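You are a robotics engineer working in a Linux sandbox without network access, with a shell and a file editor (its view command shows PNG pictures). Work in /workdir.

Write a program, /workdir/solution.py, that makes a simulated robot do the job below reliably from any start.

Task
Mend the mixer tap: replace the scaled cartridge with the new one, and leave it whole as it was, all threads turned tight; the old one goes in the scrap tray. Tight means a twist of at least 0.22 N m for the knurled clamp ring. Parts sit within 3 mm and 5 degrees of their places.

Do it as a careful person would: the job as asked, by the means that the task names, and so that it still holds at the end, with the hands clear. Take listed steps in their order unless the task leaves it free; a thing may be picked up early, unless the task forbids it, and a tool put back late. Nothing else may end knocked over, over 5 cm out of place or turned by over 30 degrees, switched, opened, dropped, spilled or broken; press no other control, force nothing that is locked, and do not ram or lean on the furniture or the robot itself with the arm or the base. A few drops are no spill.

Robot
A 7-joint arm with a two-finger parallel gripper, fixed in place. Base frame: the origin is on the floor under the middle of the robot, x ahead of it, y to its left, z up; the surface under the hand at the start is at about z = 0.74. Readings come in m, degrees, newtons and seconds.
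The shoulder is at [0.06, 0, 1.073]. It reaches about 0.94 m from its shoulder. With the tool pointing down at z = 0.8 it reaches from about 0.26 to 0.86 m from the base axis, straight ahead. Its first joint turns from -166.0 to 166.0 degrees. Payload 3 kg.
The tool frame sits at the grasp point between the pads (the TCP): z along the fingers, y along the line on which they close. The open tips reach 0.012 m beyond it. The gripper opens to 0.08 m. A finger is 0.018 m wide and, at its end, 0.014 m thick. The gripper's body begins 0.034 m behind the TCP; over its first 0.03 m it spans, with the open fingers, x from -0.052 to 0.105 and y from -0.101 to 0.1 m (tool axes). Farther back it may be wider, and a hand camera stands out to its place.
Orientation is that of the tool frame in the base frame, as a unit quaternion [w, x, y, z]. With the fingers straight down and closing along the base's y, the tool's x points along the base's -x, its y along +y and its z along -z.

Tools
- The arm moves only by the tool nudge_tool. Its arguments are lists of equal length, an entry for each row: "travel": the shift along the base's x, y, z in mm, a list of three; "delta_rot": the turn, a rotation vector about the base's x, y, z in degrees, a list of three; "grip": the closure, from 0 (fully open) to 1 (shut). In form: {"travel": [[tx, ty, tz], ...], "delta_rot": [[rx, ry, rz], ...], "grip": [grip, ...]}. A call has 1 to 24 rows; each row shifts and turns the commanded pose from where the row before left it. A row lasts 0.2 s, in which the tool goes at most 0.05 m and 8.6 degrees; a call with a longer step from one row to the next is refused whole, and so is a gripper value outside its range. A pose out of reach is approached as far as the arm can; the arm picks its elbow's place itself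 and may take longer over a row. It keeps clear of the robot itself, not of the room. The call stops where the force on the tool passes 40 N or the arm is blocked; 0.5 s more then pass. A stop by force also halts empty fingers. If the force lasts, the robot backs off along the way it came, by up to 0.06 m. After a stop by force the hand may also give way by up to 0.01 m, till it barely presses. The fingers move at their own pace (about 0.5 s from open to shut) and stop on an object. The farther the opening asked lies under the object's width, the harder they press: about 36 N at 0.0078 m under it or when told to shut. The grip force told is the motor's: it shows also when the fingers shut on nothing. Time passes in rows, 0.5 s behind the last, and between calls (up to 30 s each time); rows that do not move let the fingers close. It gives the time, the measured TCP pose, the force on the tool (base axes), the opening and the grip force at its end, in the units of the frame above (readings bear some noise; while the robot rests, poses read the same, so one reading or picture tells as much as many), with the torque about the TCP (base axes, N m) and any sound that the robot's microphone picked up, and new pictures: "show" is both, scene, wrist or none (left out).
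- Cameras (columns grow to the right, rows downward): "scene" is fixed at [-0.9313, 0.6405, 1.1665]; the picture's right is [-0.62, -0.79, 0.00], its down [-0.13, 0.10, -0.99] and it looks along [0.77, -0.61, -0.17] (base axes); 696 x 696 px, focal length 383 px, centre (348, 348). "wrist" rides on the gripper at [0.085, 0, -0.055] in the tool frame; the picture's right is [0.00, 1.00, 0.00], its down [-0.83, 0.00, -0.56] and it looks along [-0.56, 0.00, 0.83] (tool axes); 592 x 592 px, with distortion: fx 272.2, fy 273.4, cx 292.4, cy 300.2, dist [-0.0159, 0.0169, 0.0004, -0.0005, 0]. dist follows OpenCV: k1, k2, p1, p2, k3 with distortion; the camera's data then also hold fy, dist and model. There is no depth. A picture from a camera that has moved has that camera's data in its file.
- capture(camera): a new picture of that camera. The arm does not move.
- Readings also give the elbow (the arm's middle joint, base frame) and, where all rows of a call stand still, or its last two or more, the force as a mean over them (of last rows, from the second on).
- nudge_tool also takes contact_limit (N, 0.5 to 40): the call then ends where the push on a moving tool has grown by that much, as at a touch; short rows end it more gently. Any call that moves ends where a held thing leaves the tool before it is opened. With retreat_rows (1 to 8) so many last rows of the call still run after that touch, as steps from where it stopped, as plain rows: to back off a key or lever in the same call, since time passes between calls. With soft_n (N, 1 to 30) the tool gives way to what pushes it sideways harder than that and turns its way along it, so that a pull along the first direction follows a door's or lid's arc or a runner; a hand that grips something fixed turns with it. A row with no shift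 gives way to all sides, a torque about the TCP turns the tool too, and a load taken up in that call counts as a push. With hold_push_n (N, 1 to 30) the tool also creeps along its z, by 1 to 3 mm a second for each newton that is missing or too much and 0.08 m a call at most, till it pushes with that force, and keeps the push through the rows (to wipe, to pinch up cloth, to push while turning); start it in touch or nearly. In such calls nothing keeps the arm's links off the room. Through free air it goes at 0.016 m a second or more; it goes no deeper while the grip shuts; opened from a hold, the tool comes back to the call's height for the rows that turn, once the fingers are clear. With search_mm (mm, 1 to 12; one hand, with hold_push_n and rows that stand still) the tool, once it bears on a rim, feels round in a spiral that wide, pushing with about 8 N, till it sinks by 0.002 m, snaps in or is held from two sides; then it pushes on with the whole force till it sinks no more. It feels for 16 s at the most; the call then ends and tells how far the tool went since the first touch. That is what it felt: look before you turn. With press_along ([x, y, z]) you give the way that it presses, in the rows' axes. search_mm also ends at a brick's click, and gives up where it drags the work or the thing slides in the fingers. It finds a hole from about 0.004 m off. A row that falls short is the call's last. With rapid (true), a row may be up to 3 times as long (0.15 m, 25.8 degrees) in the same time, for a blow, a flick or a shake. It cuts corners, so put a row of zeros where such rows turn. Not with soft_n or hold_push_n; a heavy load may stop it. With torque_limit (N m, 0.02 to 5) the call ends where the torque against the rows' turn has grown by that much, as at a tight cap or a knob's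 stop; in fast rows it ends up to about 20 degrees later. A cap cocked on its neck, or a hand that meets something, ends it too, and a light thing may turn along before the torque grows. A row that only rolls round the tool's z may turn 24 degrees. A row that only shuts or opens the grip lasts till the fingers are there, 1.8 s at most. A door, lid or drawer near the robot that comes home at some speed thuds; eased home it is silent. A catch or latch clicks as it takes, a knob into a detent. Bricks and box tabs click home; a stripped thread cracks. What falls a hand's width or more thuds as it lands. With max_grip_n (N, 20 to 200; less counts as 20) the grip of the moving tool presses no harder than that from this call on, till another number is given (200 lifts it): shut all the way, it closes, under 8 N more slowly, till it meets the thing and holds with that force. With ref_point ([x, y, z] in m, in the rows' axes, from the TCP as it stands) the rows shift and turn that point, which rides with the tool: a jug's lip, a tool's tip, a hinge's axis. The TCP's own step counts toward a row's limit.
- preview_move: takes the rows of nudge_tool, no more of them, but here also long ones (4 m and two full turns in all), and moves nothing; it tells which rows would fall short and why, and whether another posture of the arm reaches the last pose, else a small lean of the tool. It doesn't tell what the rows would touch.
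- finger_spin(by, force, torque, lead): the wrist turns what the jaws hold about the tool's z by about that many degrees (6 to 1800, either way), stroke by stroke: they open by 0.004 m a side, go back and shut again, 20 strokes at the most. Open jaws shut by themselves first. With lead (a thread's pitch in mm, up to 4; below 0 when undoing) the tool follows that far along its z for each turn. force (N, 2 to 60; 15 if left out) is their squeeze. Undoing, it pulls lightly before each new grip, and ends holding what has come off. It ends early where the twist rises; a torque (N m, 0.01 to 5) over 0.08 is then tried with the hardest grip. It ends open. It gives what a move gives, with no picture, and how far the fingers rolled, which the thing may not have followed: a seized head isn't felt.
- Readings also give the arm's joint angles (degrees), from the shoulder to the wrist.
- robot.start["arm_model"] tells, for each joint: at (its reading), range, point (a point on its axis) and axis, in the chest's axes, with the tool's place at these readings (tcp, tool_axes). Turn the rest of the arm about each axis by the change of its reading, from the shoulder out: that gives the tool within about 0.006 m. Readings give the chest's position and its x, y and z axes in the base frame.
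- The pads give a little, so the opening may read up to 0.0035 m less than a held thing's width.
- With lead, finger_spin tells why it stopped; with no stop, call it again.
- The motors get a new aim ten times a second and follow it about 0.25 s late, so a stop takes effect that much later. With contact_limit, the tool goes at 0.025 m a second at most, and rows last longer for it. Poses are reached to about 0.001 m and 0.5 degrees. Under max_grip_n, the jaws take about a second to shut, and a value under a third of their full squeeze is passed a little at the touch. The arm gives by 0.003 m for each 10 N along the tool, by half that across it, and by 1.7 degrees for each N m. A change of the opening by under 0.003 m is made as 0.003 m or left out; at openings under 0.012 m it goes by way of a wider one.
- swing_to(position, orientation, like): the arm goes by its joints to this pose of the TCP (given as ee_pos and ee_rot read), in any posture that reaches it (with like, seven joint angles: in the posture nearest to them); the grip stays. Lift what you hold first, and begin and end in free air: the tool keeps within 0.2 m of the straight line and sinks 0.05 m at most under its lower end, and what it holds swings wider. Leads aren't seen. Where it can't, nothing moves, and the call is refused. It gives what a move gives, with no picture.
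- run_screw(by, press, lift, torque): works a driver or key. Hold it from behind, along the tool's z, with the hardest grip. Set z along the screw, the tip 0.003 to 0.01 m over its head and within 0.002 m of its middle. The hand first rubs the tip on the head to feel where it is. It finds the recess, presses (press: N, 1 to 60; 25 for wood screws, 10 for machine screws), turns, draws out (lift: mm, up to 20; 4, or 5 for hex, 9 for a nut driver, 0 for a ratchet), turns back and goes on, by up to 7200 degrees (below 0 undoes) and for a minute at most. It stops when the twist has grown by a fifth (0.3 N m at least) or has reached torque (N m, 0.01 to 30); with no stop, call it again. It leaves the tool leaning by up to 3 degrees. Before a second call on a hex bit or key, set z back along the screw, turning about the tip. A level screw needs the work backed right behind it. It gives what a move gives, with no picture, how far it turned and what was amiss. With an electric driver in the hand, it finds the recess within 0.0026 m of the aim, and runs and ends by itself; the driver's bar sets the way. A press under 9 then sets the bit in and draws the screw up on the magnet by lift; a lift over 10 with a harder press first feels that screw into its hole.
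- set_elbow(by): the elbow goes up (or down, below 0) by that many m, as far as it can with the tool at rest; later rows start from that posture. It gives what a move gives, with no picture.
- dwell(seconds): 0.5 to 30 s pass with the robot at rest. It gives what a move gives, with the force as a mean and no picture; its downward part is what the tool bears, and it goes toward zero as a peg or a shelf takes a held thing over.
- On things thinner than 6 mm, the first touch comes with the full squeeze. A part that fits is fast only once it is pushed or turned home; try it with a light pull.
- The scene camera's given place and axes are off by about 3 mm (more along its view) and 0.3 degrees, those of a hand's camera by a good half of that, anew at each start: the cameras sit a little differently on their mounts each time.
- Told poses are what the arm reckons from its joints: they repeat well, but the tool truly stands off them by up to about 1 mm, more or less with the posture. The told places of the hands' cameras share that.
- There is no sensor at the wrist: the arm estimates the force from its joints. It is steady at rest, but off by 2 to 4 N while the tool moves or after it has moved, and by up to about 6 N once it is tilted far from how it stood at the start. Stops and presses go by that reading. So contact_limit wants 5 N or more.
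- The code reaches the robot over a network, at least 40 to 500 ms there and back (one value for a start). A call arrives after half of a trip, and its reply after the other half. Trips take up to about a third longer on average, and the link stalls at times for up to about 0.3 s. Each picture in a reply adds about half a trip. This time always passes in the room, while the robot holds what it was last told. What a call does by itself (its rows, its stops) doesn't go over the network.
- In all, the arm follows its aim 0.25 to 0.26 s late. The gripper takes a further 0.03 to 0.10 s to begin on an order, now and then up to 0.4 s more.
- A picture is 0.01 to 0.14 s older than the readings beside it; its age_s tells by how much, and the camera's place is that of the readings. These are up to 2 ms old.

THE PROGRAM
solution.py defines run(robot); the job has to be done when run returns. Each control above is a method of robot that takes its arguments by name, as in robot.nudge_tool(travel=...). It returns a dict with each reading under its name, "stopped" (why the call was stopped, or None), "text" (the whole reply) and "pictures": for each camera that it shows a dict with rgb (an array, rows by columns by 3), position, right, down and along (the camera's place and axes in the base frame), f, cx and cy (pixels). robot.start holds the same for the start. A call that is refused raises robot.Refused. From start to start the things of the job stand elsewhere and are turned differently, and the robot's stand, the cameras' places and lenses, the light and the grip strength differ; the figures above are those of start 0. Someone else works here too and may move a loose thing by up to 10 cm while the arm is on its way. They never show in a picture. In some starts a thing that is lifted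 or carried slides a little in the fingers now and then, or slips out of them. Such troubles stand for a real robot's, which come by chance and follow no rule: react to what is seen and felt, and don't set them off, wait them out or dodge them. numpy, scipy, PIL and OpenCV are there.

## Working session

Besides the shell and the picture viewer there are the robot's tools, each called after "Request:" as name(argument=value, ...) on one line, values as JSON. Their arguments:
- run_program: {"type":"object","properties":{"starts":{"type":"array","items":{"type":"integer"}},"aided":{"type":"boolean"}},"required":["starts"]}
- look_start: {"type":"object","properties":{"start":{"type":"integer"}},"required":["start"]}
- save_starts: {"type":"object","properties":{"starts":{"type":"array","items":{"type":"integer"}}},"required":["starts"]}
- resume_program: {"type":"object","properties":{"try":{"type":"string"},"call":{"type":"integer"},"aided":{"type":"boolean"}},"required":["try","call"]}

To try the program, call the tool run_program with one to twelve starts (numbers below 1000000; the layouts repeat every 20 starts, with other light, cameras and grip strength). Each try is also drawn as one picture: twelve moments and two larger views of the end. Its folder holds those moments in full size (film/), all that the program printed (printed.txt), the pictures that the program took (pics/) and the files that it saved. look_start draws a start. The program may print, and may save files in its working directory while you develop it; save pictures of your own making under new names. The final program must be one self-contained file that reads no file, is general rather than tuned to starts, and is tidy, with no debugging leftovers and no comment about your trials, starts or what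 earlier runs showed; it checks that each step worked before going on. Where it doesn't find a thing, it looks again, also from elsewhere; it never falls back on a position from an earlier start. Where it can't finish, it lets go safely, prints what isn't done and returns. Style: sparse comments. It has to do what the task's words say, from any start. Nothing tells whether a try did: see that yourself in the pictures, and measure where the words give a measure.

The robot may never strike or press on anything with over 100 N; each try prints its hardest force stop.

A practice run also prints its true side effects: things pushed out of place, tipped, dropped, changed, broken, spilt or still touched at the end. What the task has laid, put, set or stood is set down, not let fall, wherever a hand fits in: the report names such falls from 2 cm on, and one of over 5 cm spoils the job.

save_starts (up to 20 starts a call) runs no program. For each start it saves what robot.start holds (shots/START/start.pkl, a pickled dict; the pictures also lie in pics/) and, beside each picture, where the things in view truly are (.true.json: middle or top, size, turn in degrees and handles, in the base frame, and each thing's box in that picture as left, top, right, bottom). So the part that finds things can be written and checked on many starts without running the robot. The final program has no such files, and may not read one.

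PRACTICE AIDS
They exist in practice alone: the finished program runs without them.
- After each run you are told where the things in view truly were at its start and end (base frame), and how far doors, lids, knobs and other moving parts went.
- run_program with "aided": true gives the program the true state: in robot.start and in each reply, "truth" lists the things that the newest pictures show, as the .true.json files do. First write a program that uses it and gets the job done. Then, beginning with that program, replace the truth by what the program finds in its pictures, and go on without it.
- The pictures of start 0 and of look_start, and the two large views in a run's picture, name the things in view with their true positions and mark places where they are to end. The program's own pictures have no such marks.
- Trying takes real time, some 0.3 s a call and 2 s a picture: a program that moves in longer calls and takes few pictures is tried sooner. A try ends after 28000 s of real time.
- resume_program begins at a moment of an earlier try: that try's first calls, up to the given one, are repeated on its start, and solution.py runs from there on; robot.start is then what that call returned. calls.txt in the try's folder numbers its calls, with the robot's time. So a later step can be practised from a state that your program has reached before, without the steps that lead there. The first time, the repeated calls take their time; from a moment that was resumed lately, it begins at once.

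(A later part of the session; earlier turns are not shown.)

View /tmp/a.png

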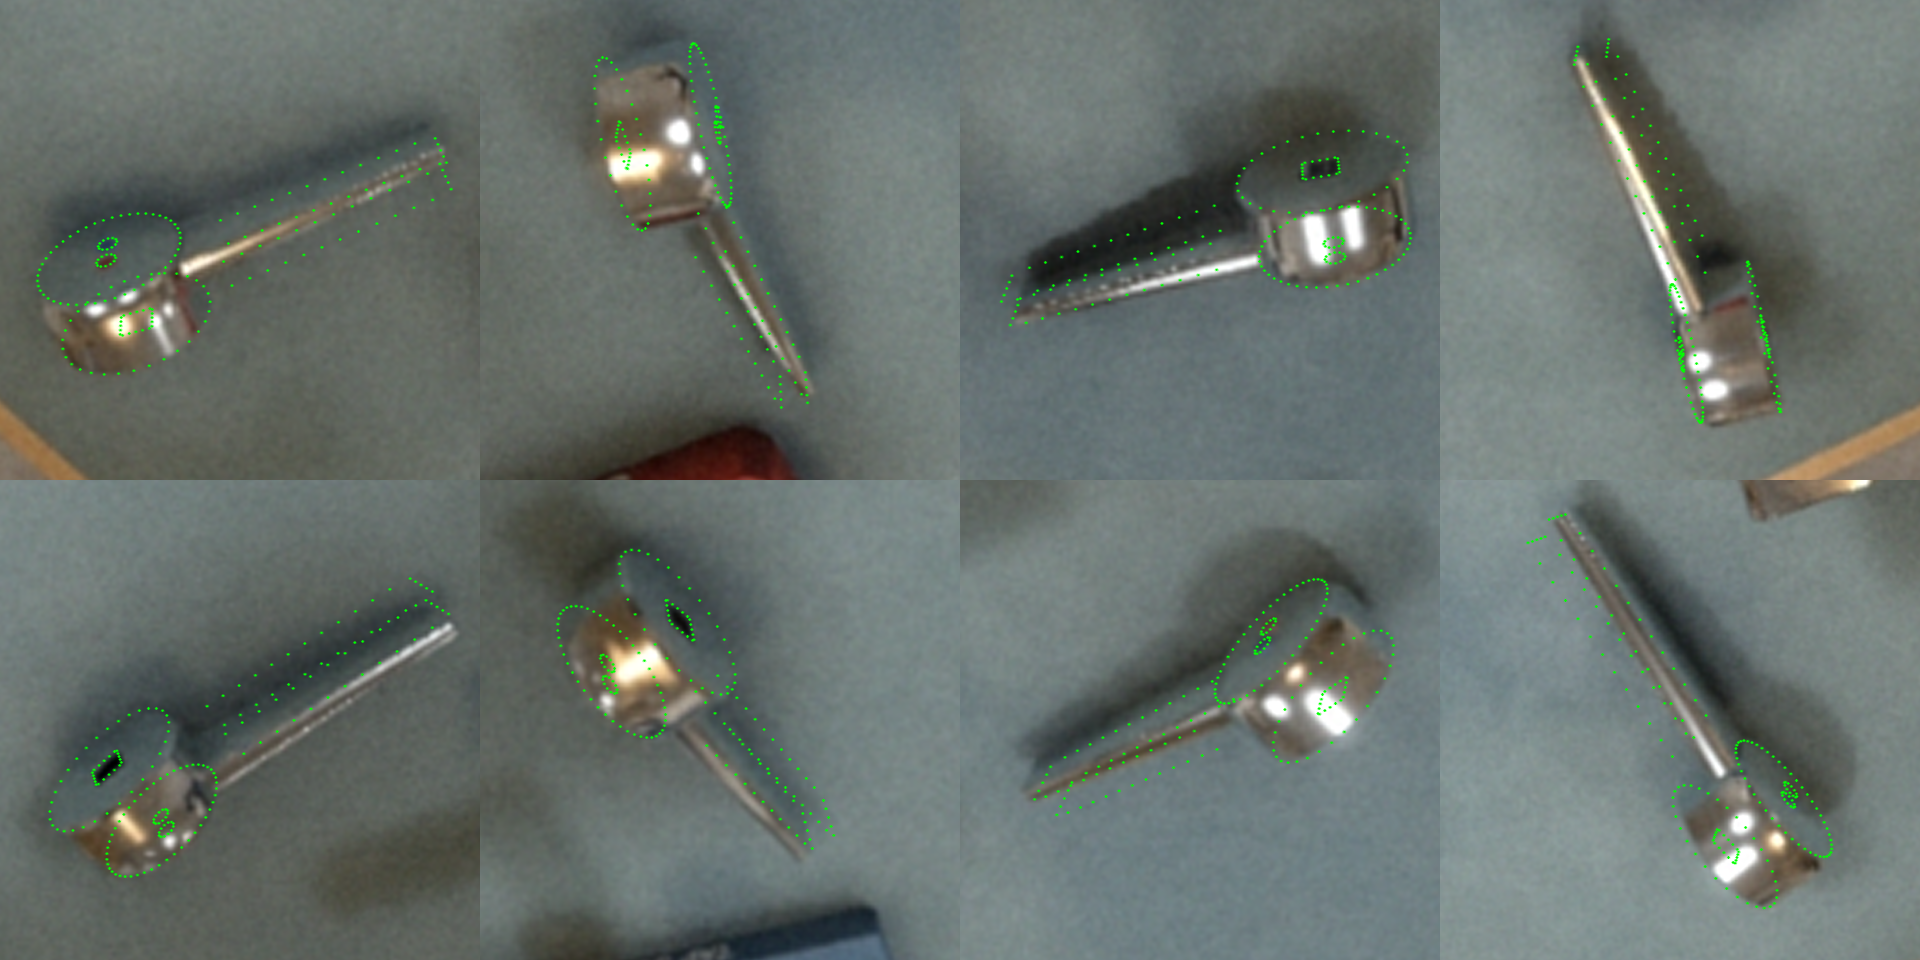

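View /tmp/b.png

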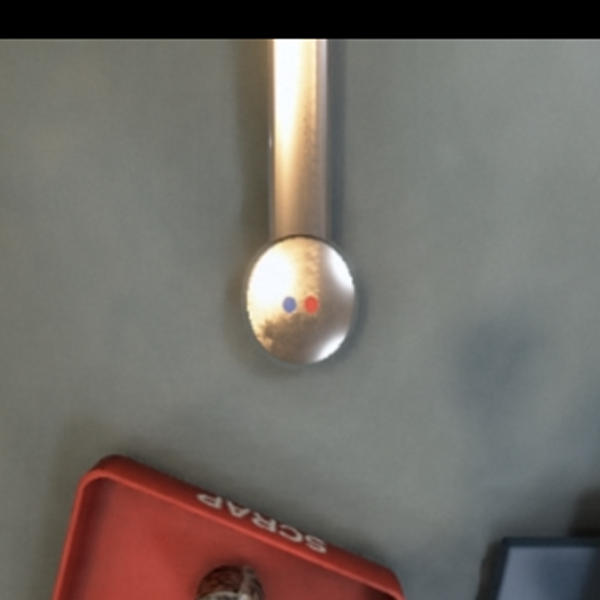

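```bash
cd /workdir; wc -l dev/sol.py; sed -n 1,480p dev/sol.py
```

```text
1425 dev/sol.py
"""Replaces the cartridge of a mixer tap.

Things are found by fitting wire models of them to the edges in the wrist camera's pictures.
A pose is [x, y, z, yaw, lean about x, lean about y] in metres and degrees. A part's origin is
the middle of its foot, and its x points away from its handle, rib or spout. The hand's origin
is the TCP, its z points up the fingers and its x away from the camera.
"""
import itertools
import math
from collections import namedtuple
from contextlib import suppress
from functools import partial

import cv2
import numpy as np
from scipy.spatial import cKDTree
from scipy.spatial.transform import Rotation as Rot

MM = 1e-3
X, Y, Z = np.eye(3)
TABLE = 0.74
CARRY = TABLE + 0.187
SHOULDER = np.array([0.06, 0.0])
OPENING = 0.08
FLIP = Rot.from_euler('y', 180, degrees=True)
ROLL_LOW, ROLL_HIGH = -185, 100
THREAD_LEAD = 1.5 * MM / 360


class Failure(Exception):
    """The job cannot go on."""


class Lost(Exception):
    """The part is not in the fingers."""


# ---------------------------------------------------------------- poses

def wrap(angle):
    return (angle + 180) % 360 - 180


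def unit(v):
    return v / np.linalg.norm(v, axis=-1, keepdims=True)


def turn(yaw):
    return Rot.from_euler('z', yaw, degrees=True)


def bearing(position):
    return math.degrees(math.atan2(position[1] - SHOULDER[1], position[0] - SHOULDER[0]))


def offset(x=0.0, y=0.0, z=0.0, yaw=0.0, roll=0.0, pitch=0.0):
    return np.array([x, y, z, yaw, roll, pitch])


def upright(position, z, yaw):
    return offset(position[0], position[1], z, yaw)


def attitude(pose):
    return Rot.from_rotvec([pose[4], pose[5], 0], degrees=True) * turn(pose[3])


def pose_of(position, rotation, near_yaw):
    up = rotation.apply(Z)
    lean = np.cross(Z, up)
    size = np.linalg.norm(lean)
    lean *= math.degrees(math.atan2(size, up[2])) / max(size, 1e-12)
    yaw = (Rot.from_rotvec(lean, degrees=True).inv() * rotation).as_rotvec(degrees=True)[2]
    return np.r_[position, near_yaw + wrap(yaw - near_yaw), lean[:2]]


def place(pose, points):
    return points @ attitude(pose).as_matrix().T + pose[:3]


def local(pose, points):
    return (points - pose[:3]) @ attitude(pose).as_matrix()


def compose(a, b):
    return pose_of(place(a, b[:3]), attitude(a) * attitude(b), a[3] + b[3])


def inverse(pose):
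    return pose_of(local(pose, np.zeros(3)), attitude(pose).inv(), -pose[3])


def lookout(heading):
    return upright(SHOULDER + 0.47 * turn(heading).apply(X)[:2], TABLE + 0.38, heading)


def apart(a, b):
    return math.hypot(a[0] - b[0], a[1] - b[1])


def lean_of(pose):
    return math.hypot(pose[4], pose[5])


def axis_of(pose):
    return attitude(pose).apply(Z)


def alike(a, b, degrees):
    return (attitude(a) * attitude(b).inv()).magnitude() < math.radians(degrees)


# ---------------------------------------------------------------- wire models, in mm

def circle(r, z, n=48, y=0.0):
    a = np.linspace(0, 2 * np.pi, n, endpoint=False)[:, None] + [0, 0.001]
    return np.stack([r * np.cos(a), y + r * np.sin(a), z + 0 * a], -1)


def line(a, b, n=12):
    t = np.linspace(0.08, 0.92, n)[:, None, None] + [[0], [0.001]]
    return np.array(a) * (1 - t) + np.array(b) * t


def mirrored(a, b, n=12):
    flip = np.array([1, -1, 1])
    return np.vstack([line(a, b, n), line(a * flip, b * flip, n)])


def rectangle(x0, x1, half, z, n=12):
    corners = [(x0, -half, z), (x1, -half, z), (x1, half, z), (x0, half, z)]
    return np.vstack([line(corners[i - 1], corners[i], n) for i in range(4)])


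class Shape:
    """Short pieces of a thing's edges, and the drums (r, z0, z1), less their bores, and blocks
    (x0, x1, half y, z0, z1) that can hide them. Outlined drums also show their sides; nothing
    under the floor is seen, and the underside only takes up room."""

    def __init__(self, wires, drums=(), blocks=(), outlined=(), bores=(), underside=(), floor=-1.0):
        self.wires, self.outlined, self.floor = np.vstack(wires), outlined, floor
        self.drums, self.blocks, self.bores = [*drums, *outlined], blocks, bores
        self.bulk = np.vstack([self.wires, *underside])[:, 0] * MM

    def above(self, floor):
        return Shape([self.wires], self.drums, self.blocks, self.outlined, self.bores, floor=floor)

    def points(self, pose):
        return place(pose, self.bulk)

    def hides(self, points, eye):
        rays = points[:, None] + unit(eye - points)[:, None] * np.geomspace(0.8, 170, 50)[:, None]
        x, y, z = np.moveaxis(rays, -1, 0)
        radius, solid = np.hypot(x, y), np.zeros(x.shape, bool)
        for r, z0, z1 in self.drums:
            solid |= (radius < r - 0.3) & (z > z0) & (z < z1 - 0.3)
        for r, z0, z1 in self.bores:
            solid &= (radius > r + 0.3) | (z < z0) | (z > z1)
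        for x0, x1, half, z0, z1 in self.blocks:
            solid |= (x > x0 + 0.3) & (x < x1) & (abs(y) < half - 0.3) & (z > z0) & (z < z1 - 0.3)
        return solid.any(1)

    def edges(self, pose, view):
        eye = local(pose, view.eye) / MM
        far, towards = math.hypot(eye[0], eye[1]), math.atan2(eye[1], eye[0])
        pieces = [self.wires]
        for (r, z0, z1), side in itertools.product(self.outlined, (-1, 1)):
            if far > 1.5 * r:
                a = towards + side * math.acos(r / far)
                x, y = r * math.cos(a), r * math.sin(a)
                pieces.append(line((x, y, z0), (x, y, z1), 8))
        pieces = np.vstack(pieces)
        p = pieces[:, 0]
        return pieces[(p[:, 2] > self.floor) & ~self.hides(p, eye) & view.shows(place(pose, p * MM))] * MM


PLATE_TOP = rectangle(-58.7, 55, 74.8, 14.9, 24)
PLATE_FRONT = line((-58.9, -74, 0), (-58.9, 74, 0), 24)
TAP_BLOCKS = [(-58, 55, 74.7, 0, 14), (-110, 0, 16, 35, 75)]
TAP_DRUMS = [(29, 15, 20), (25, 15, 107)]
HUB = np.vstack([circle(20, 22.85), circle(2.65, 24.45, 12, 4), circle(2.65, 24.45, 12, -4)])
HANDLE = np.vstack([mirrored((-25, 10.4, 18), (-92, 8, 28.5)), line((-92, -8, 28.5), (-92, 8, 28.5), 5)])
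TRAY_RIM = rectangle(-69, 69, 79, 30, 20)

STAND = Shape([PLATE_TOP, PLATE_FRONT], [*TAP_DRUMS, (24, 107, 128)], TAP_BLOCKS)
WHOLE_TAP = Shape([PLATE_TOP, PLATE_FRONT, HUB + 128 * Z, HANDLE + 128 * Z], [*TAP_DRUMS, (20, 107, 150)],
                  [*TAP_BLOCKS, (-55, 0, 9, 140, 145.5), (-91, -55, 7, 148, 150.5)])
COLUMN = Shape([circle(25, z, 24) for z in range(18, 109, 10)])
CROWN = Shape([circle(25, z, 24) for z in (118, 128, 139)])
SPOUT = Shape([rectangle(-108, -20, 14, z, 16) for z in (48, 60, 73)])
PLATE = Shape([rectangle(-58 + d, 55 - d, 75 - d, 15, 20) for d in range(0, 40, 9)])
LEAFLET_FOOT = line((0, -230, 0), (0, 230, 0), 60)
LEAFLET_RIM = Shape([LEAFLET_FOOT, mirrored((0, 210, 0), (96, 210, 265), 20)])
LEAFLET = Shape([line((0.36 * z, -250, z), (0.36 * z, 250, z), 40) for z in range(5, 270, 20)])
TRAY = Shape([TRAY_RIM])
FINGERTIPS = np.vstack([mirrored((x, 36, 0), (x, 60, 0)) for x in (-12, -6, 0, 6, 12)])
FOOTPRINT = np.vstack([circle(r, 0, 2 * r) for r in range(5, 62, 4)])
CARTRIDGE_RIMS = [circle(17.3, 29.5), circle(11.7, 50, 36), circle(11.7, 29.5, 24), circle(17.2, 2.1, 36)]
CARTRIDGE = Shape([*CARTRIDGE_RIMS, rectangle(-4.3, 4.3, 4.3, 67.6, 4), rectangle(-19.4, -12.6, 1.55, 29.7, 5),
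                   mirrored((-4.5, 4.5, 50), (-4.5, 4.5, 66), 6), mirrored((4.5, 4.5, 50), (4.5, 4.5, 66), 6),
                   mirrored((-19, 3.6, 3), (-19, 3.6, 29.5), 8)],
                  blocks=[(-4.5, 4.5, 4.5, 50, 67), (-19, 0, 3.6, 2, 29.5)],
                  outlined=[(17.2, 2, 29.5), (11.7, 29.5, 50)])

# A part in any attitude. core: its edges that are the same all round its axis; holds: heights on
# that axis, each with the width there (mm); blueness: the range of its colour.
Body = namedtuple('Body', 'core length holds blueness')
LEVER_BODY = Body(Shape([circle(20, 22.85), circle(21.6, 0), circle(5, 0, 16)], [(21.6, 0.3, 6), (20, 0.3, 22.8)]),
                  24, ((4, 43), (12, 43), (19, 43)), (-0.4, 0.15))
SHROUD_BODY = Body(Shape([circle(22.5, 16), circle(9.7, 19, 36), circle(9.7, 16, 36), circle(23.9, 0), circle(21.3, 0)],
                         [(23.6, 0, 5), (16, 15, 19)], outlined=[(23, 0, 15.5)], bores=[(21.3, -1, 16.2), (9.7, 0, 20)]),
                   19, ((1, 46.5), (8, 46.5), (16, 46.5)), (-0.4, 0.15))
RING_BODY = Body(Shape([circle(20.45, 18), circle(12.3, 18.85, 36), circle(20.7, 6.7), circle(19, 0.8),
                        circle(13.2, 0.7, 36)], outlined=[(19, 1, 7), (20.4, 7, 18)], bores=[(12.7, -1, 20)]),
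                 19, ((2, 40), (11, 41), (18, 41)), (-3, -0.3))
CARTRIDGE_BODY = Body(Shape(CARTRIDGE_RIMS, outlined=[*CARTRIDGE.outlined, (5.4, 50, 68)]),
                      68, ((17, 35.5), (47, 24)), (0.12, 3))

# seat, poised: the foot's height over the bench when home and just before it meets the tap;
# sunk: how much of it is hidden when home (mm); grip: the TCP over its foot; push: N to put it home.
Part = namedtuple('Part', 'name shape body seat poised sunk grip width keyed push')
LEVER = Part('lever', Shape([HUB, HANDLE, circle(21.6, 0.3, 32), rectangle(-4.6, 4.6, 4.6, 0, 5)],
                            [(21.6, 0, 6), (20, 0, 22.8)], [(-55, 0, 9, 12, 17.5), (-91, -55, 7, 20, 22.5)],
                            underside=[HANDLE - 8 * Z]),
             LEVER_BODY, 0.128, 0.143, -1, 0.015, 0.043, True, 28)
SHROUD = Part('shroud', Shape([circle(22.5, 16.05), circle(9.7, 19.05, 36), circle(23.9, -0.15)],
                              [(23.6, 0, 5), (22.5, 0, 15.5)]),
              SHROUD_BODY, 0.108, 0.124, 5, 0.0145, 0.0465, False, 26)
RING = Part('clamp ring', Shape([circle(20.2, 18.45), circle(12.7, 18.85, 36), circle(20.7, 7.15), circle(19.3, 0.3)],
                                [(19.3, 0, 8), (20.2, 8, 18.4)]),
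            RING_BODY, 0.101, 0.125, 12, 0.021, 0.041, False, 0)
NEW = Part('new cartridge', CARTRIDGE, CARTRIDGE_BODY, 0.071, 0.112, 40, 0.051, 0.024, True, 12)
OLD = NEW._replace(name='old cartridge', body=CARTRIDGE_BODY._replace(blueness=(-0.6, 0.05)))


def middle_of(part, pose):
    return place(pose, part.body.length / 2 * MM * Z)


# ---------------------------------------------------------------- pictures

def sample(image, uv):
    flat = uv.reshape(-1, 2).astype(np.float32)
    grid = np.resize(flat, (len(flat) // 1024 + 1, 1024, 2))
    out = cv2.remap(image, grid, None, cv2.INTER_LINEAR)
    return out.reshape(-1, *image.shape[2:])[:len(flat)].reshape(*uv.shape[:-1], *image.shape[2:])


def gradients(colour):
    weighted = colour * np.float32([1, 2.5, 2.5])
    return cv2.Scharr(weighted, -1, 1, 0) / 32, cv2.Scharr(weighted, -1, 0, 1) / 32


class View:
    """A wrist picture. Its colours are log brightness, redness and blueness; the mount corrects
    the camera's told place by a shift and a turn in its own axes."""

    def __init__(self, picture, hand, width, mount):
        self.picture, self.hand = picture, hand
        self.focal = np.array([picture['f'], picture.get('fy', picture['f'])])
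        self.centre = np.array([picture['cx'], picture['cy']])
        self.dist = np.array(picture.get('dist', np.zeros(5)), float)
        self.set_mount(mount)
        smooth = cv2.GaussianBlur(picture['rgb'].astype(np.float32), (0, 0), 0.7)
        r, g, b = np.log(smooth + 12).transpose(2, 0, 1)
        self.colour = np.dstack([(r + g + b) / 3, cv2.GaussianBlur(np.dstack([r - g, b - g]), (0, 0), 0.7)])
        self.gx, self.gy = gradients(self.colour)
        self.edginess = np.linalg.norm(np.hypot(self.gx, self.gy), axis=-1)
        self.backdrop = np.median(self.colour[:len(r) // 2:4, ::4], (0, 1))
        self.open = np.pad(np.ones((r.shape[0] - 6, r.shape[1] - 6), np.uint8), 3)
        self.open[int(self.project(place(hand, np.array([-0.012, 0, 0.033])))[1]) - 3:] = 0
        pad = ((-0.001, -0.012), (0.015, -0.012), (-0.001, 0.007), (0.015, 0.007))
        link = ((0.008, 0.008), (0.015, -0.012), (0.012, 0.034), (0.034, 0.034))
        for side, outline in itertools.product((-1, 1), (pad, link)):
            finger = [(x, side * (width / 2 + y), z) for x in (-0.008, 0.009) for y, z in outline]
            self.cover(place(hand, np.array(finger)))

    def set_mount(self, mount):
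        axes = np.array([self.picture[k] for k in ('right', 'down', 'along')], float)
        self.mount = mount
        self.eye = self.picture['position'] + mount[:3] @ axes
        self.axes = Rot.from_rotvec(mount[3:], degrees=True).as_matrix() @ axes

    def cover(self, points, rim=1):
        if len(points):
            hull = cv2.convexHull(np.round(self.project(points)).astype(np.int32))
            cv2.polylines(cv2.fillConvexPoly(self.open, hull, 0), [hull], True, 0, rim)

    def project(self, points):
        q = (points - self.eye) @ self.axes.T
        x, y = np.moveaxis(np.clip(q[..., :2] / np.maximum(q[..., 2:], 1e-4), -2, 2), -1, 0)
        k1, k2, p1, p2 = self.dist[:4]
        r2 = x * x + y * y
        k = 1 + r2 * (k1 + r2 * k2)
        bent = [x * k + 2 * p1 * x * y + p2 * (r2 + 2 * x * x), y * k + 2 * p2 * x * y + p1 * (r2 + 2 * y * y)]
        return np.stack(bent, -1) * self.focal + self.centre

    def shows(self, points):
        return sample(self.open, self.project(points)) > 0

    def colour_at(self, pose, wire):
        return sample(self.colour, self.project(place(pose, wire[:, 0] * MM)))

    def match(self, pieces, reach):
        """For each piece of edge: the nearest clear edge within reach (px), its normal and a weight."""
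        uv, ahead = np.moveaxis(self.project(pieces), 1, 0)
        normal = unit(ahead - uv + 1e-12)[:, ::-1] * [1, -1]
        steps = np.arange(-reach - 1, reach + 1.01, 0.5)
        across = uv[:, None] + steps[:, None] * normal[:, None]
        gx, gy = sample(self.gx, across), sample(self.gy, across)
        nx, ny = normal.T[:, :, None, None]
        edge = np.maximum(np.linalg.norm(gx * nx + gy * ny, axis=-1) - np.linalg.norm(gx * ny - gy * nx, axis=-1), 0)
        before, mid, after = edge[:, :-2], edge[:, 1:-1], edge[:, 2:]
        peak = (mid >= before) & (mid > after)
        best = np.arange(len(uv)), (peak * mid / (mid + 0.04) * np.exp(-0.5 * (steps[1:-1] / reach) ** 2)).argmax(1)
        a, b, c = before[best], mid[best], after[best]
        shift = steps[1:-1][best[1]] + peak[best] * 0.25 * (a - c) / np.minimum(a - 2 * b + c, -1e-6)
        return uv + shift[:, None] * normal, normal, peak[best] * b ** 2 / (b ** 2 + 0.025 ** 2)


class Plan:
    """A view redrawn as one level of the room seen from above."""

    def __init__(self, view, centre, half, z, step):
        grid = np.arange(-half, half, step)
        x, y = np.meshgrid(centre[0] + grid, centre[1] + grid)
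        self.eye, self.step, self.points = view.eye, step, np.dstack([x, y, z + 0 * x])
        uv = view.project(self.points)
        self.colour = sample(view.colour, uv)
        self.seen = cv2.erode(sample(view.open, uv), np.ones((3, 3), np.uint8)).astype(np.float32)
        gx, gy = gradients(self.colour)
        xx, yy, xy = (gx * gx).sum(2), (gy * gy).sum(2), (gx * gy).sum(2)
        weight = self.seen / (xx + yy + 0.025 ** 2)
        self.flow = [cv2.GaussianBlur(part * weight, (0, 0), 0.8) for part in (xx - yy, 2 * xy)]

    def flatten(self, points):
        """Where the points appear on this level."""
        return self.eye + (points - self.eye) * (self.points[0, 0, 2] - self.eye[2]) / (points[..., 2:] - self.eye[2])

    def mean(self, image, wire, yaw=0.0, weights=1.0):
        """For every place: the mean of the image under the wire laid there."""
        cells = np.round(turn(yaw).apply(wire[:, 0])[:, :2] * MM / self.step).astype(int)
        half = abs(cells).max(initial=0)
        kernel = np.zeros((2 * half + 1, 2 * half + 1), np.float32)
        np.add.at(kernel, (cells[:, 1] + half, cells[:, 0] + half), weights / max(len(wire), 1))
        return cv2.filter2D(image.astype(np.float32), -1, kernel, borderType=cv2.BORDER_CONSTANT)

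    def echo(self, wire, yaw=0.0):
        """For every place: how well the edges there follow the wire."""
        dx, dy, _ = turn(yaw).apply(wire[:, 1] - wire[:, 0]).T
        twice = 2 * np.arctan2(dx, -dy)
        return self.mean(self.flow[0], wire, yaw, np.cos(twice)) + self.mean(self.flow[1], wire, yaw, np.sin(twice))

    def peaks(self, score, count, yaws=(0.0,)):
        """The poses on the bench with the best local maxima of score(yaw)."""
        scores = np.array([score(yaw) for yaw in yaws])
        best, found = scores.max(0), []
        for _ in range(count):
            i, j = np.unravel_index(best.argmax(), best.shape)
            found.append(upright(self.points[i, j], TABLE, yaws[scores[:, i, j].argmax()]))
            cv2.circle(best, (int(j), int(i)), 10, -1.0, -1)
        return found


def fit(views, shape, pose, slack, reaches=(4, 3, 2, 2), mount_slack=None):
    """Draws a shape onto the pictures' edges, held near the pose by slack (mm, degrees).
    Gives the new pose and the share of the shape's edges that were met."""
    slack = np.array(slack, float) * [MM, MM, MM, 1, 1, 1]
    u = np.zeros(6 if mount_slack is None else 12)
    for reach in reaches:
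        now = compose(pose, u[:6] * slack)
        seen = [(view, pieces) for view in views for pieces in [shape.edges(now, view)] if len(pieces) >= 25]
        if not seen:
            return pose, 0.0
        found = [view.match(place(now, pieces), reach) for view, pieces in seen]
        targets, normals, weights = map(np.concatenate, zip(*found))

        def misfit(u):
            if mount_slack is not None:
                for view in views:
                    view.set_mount(u[6:] * mount_slack)
            uv = [view.project(place(pose, place(u[:6] * slack, pieces[:, 0]))) for view, pieces in seen]
            return ((np.concatenate(uv) - targets) * normals).sum(1)

        miss, prior = misfit(u), np.eye(len(u))
        slope = np.array([(misfit(u + 1e-3 * e) - miss) / 1e-3 for e in prior]).T
        step = np.zeros(len(u))
        for _ in range(8):
            w = weights / (1 + ((miss + slope @ step) / max(0.5, reach / 4)) ** 2)
            step = -np.linalg.solve(slope.T @ (slope * w[:, None]) + prior, slope.T @ (w * miss) + u)
        u = u + step
    return compose(pose, u[:6] * slack), float(np.mean(weights * np.exp(-0.5 * misfit(u) ** 2)))


def best_fit(view, shape, seeds, slack, reaches=(4, 3, 2, 2)):
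    results = [fit([view], shape, seed, slack, reaches) for seed in seeds]
    return max(results, key=lambda result: result[1], default=(None, 0.0))


def around(pose, x=0.0, y=0.0, z=0.0, yaw=0.0, pitch=0.0):
    """The pose, and poses that far (mm, degrees) off it each way."""
    steps = np.diag([x * MM, y * MM, z * MM, yaw, 0, pitch])
    return [pose] + [compose(pose, sign * step) for step in steps if step.any() for sign in (-1, 1)]


# ---------------------------------------------------------------- finding things

def spot_tap(view, shape, least):
    plan = Plan(view, place(view.hand, 0.1 * X), 0.5, TABLE + 0.015, 3 * MM)
    inner, outer = rectangle(-48, 45, 65, 0), rectangle(-70, 66, 86, 0)
    blue = np.clip(plan.colour[..., 2], -0.05, 0.2) * plan.seen

    def score(yaw):
        return plan.echo(PLATE_TOP, yaw) + 3 * (plan.mean(blue, inner, yaw) - plan.mean(blue, outer, yaw))

    seeds = [compose(p, offset(x, yaw=yaw)) for p in plan.peaks(score, 6, np.arange(0, 180, 4.0))
             for x, yaw in ((0, 0), (-0.004, 180))]
    seeds = [seed for seed in seeds if view.shows(shape.points(seed)).mean() > 0.8]
    pose, support = best_fit(view, shape, seeds, (4, 4, 0, 3, 0, 0))
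    return pose if support > least else None


def spot_tray(view, centre, half):
    plan = Plan(view, centre, half, TABLE + 0.03, 3 * MM)
    red = (plan.colour[..., 1] > 0.5) * plan.seen
    inner, outer = rectangle(-55, 55, 65, 0), rectangle(-90, 90, 100, 0)

    def score(yaw):
        return plan.echo(TRAY_RIM, yaw) + plan.mean(red, inner, yaw) - plan.mean(red, outer, yaw)

    pose, support = fit([view], TRAY, plan.peaks(score, 1, np.arange(0, 180, 4.0))[0], (4, 4, 0, 3, 0, 0))
    return pose if support > 0.3 and np.mean(view.colour_at(pose, inner + 10 * Z)[:, 1] > 0.5) > 0.45 else None


def spot_leaflet(views, tap):
    """The middle of the front foot of the leaflet that stands near the tap, or None."""
    plans = [Plan(view, tap, 0.45, TABLE, 3 * MM) for view in views]
    paper = [np.clip(plan.colour[..., 1] - view.backdrop[1], 0, 0.2) * plan.seen for plan, view in zip(plans, views)]
    inner, outer = LEAFLET_FOOT + 8 * X, np.vstack([LEAFLET_FOOT - 8 * X, mirrored((0, 235, 0), (25, 240, 0))])

    def score(yaw):
        return sum(plan.echo(LEAFLET_FOOT, yaw) + 3 * (plan.mean(pale, inner, yaw) - plan.mean(pale, outer, yaw))
                   for plan, pale in zip(plans, paper))

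    seeds = [seed for peak in plans[0].peaks(score, 2, tap[3] + np.arange(-44, 45, 2.0)) for seed in around(peak, y=20)]
    pose, support = max((fit(views, LEAFLET_RIM, seed, (4, 15, 0, 2, 0, 0), (8, 6, 4, 2)) for seed in seeds),
                        key=lambda result: result[1])
    return pose if support > 0.3 else None


def looks_like(view, part, pose):
    if part is LEVER:
        red, blue = (np.median(view.colour_at(pose, circle(1, 24.5, 8, y)), 0) for y in (4, -4))
        return red[1] - blue[1] + blue[2] - red[2] > 0.15
    if part.shape is CARTRIDGE:
        return (np.median(view.colour_at(pose, circle(9, 50))[:, 2]) > 0.12) == (part is NEW)
    top, hole = (view.colour_at(pose, circle(r, 18.5)) for r in (16, 6))
    brass, glare = top[:, 2] < -0.3, top[:, 0] > 5.4
    if part is RING:
        return np.mean(brass | glare) > 0.5
    return np.mean(brass) < 0.5 and np.median(top[:, 0]) - np.median(hole[:, 0]) > 0.15


def handle_met(view, hub, reach):
    """The share of the handle's edges that are met, for every second degree round the lever's hub."""
    handles = [place(compose(hub, offset(yaw=yaw)), HANDLE * MM) for yaw in range(0, 360, 2)]
    return np.array([np.mean(view.match(handle, reach)[2] * view.shows(handle[:, 0])) for handle in handles])


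def key_yaw(view, part, pose):
    """The yaw that the lever's handle or the cartridge's white mark gives, or None."""
    if part is LEVER:
        met = handle_met(view, pose, 1)
        return pose[3] + 2 * met.argmax() if met.max() > 0.35 else None
    track = circle(15, 29.6, 120)
    grey, red, blue = view.colour_at(pose, track).T
    white = grey / 2 + red - blue
    white -= (np.roll(white, 5) + np.roll(white, -5)) / 2
    white[CARTRIDGE.hides(track[:, 0] * [0.9, 0.9, 1], local(pose, view.eye) / MM)] = 0
    return pose[3] + 3 * white.argmax() - 180 if white.max() > 0.25 else None
```

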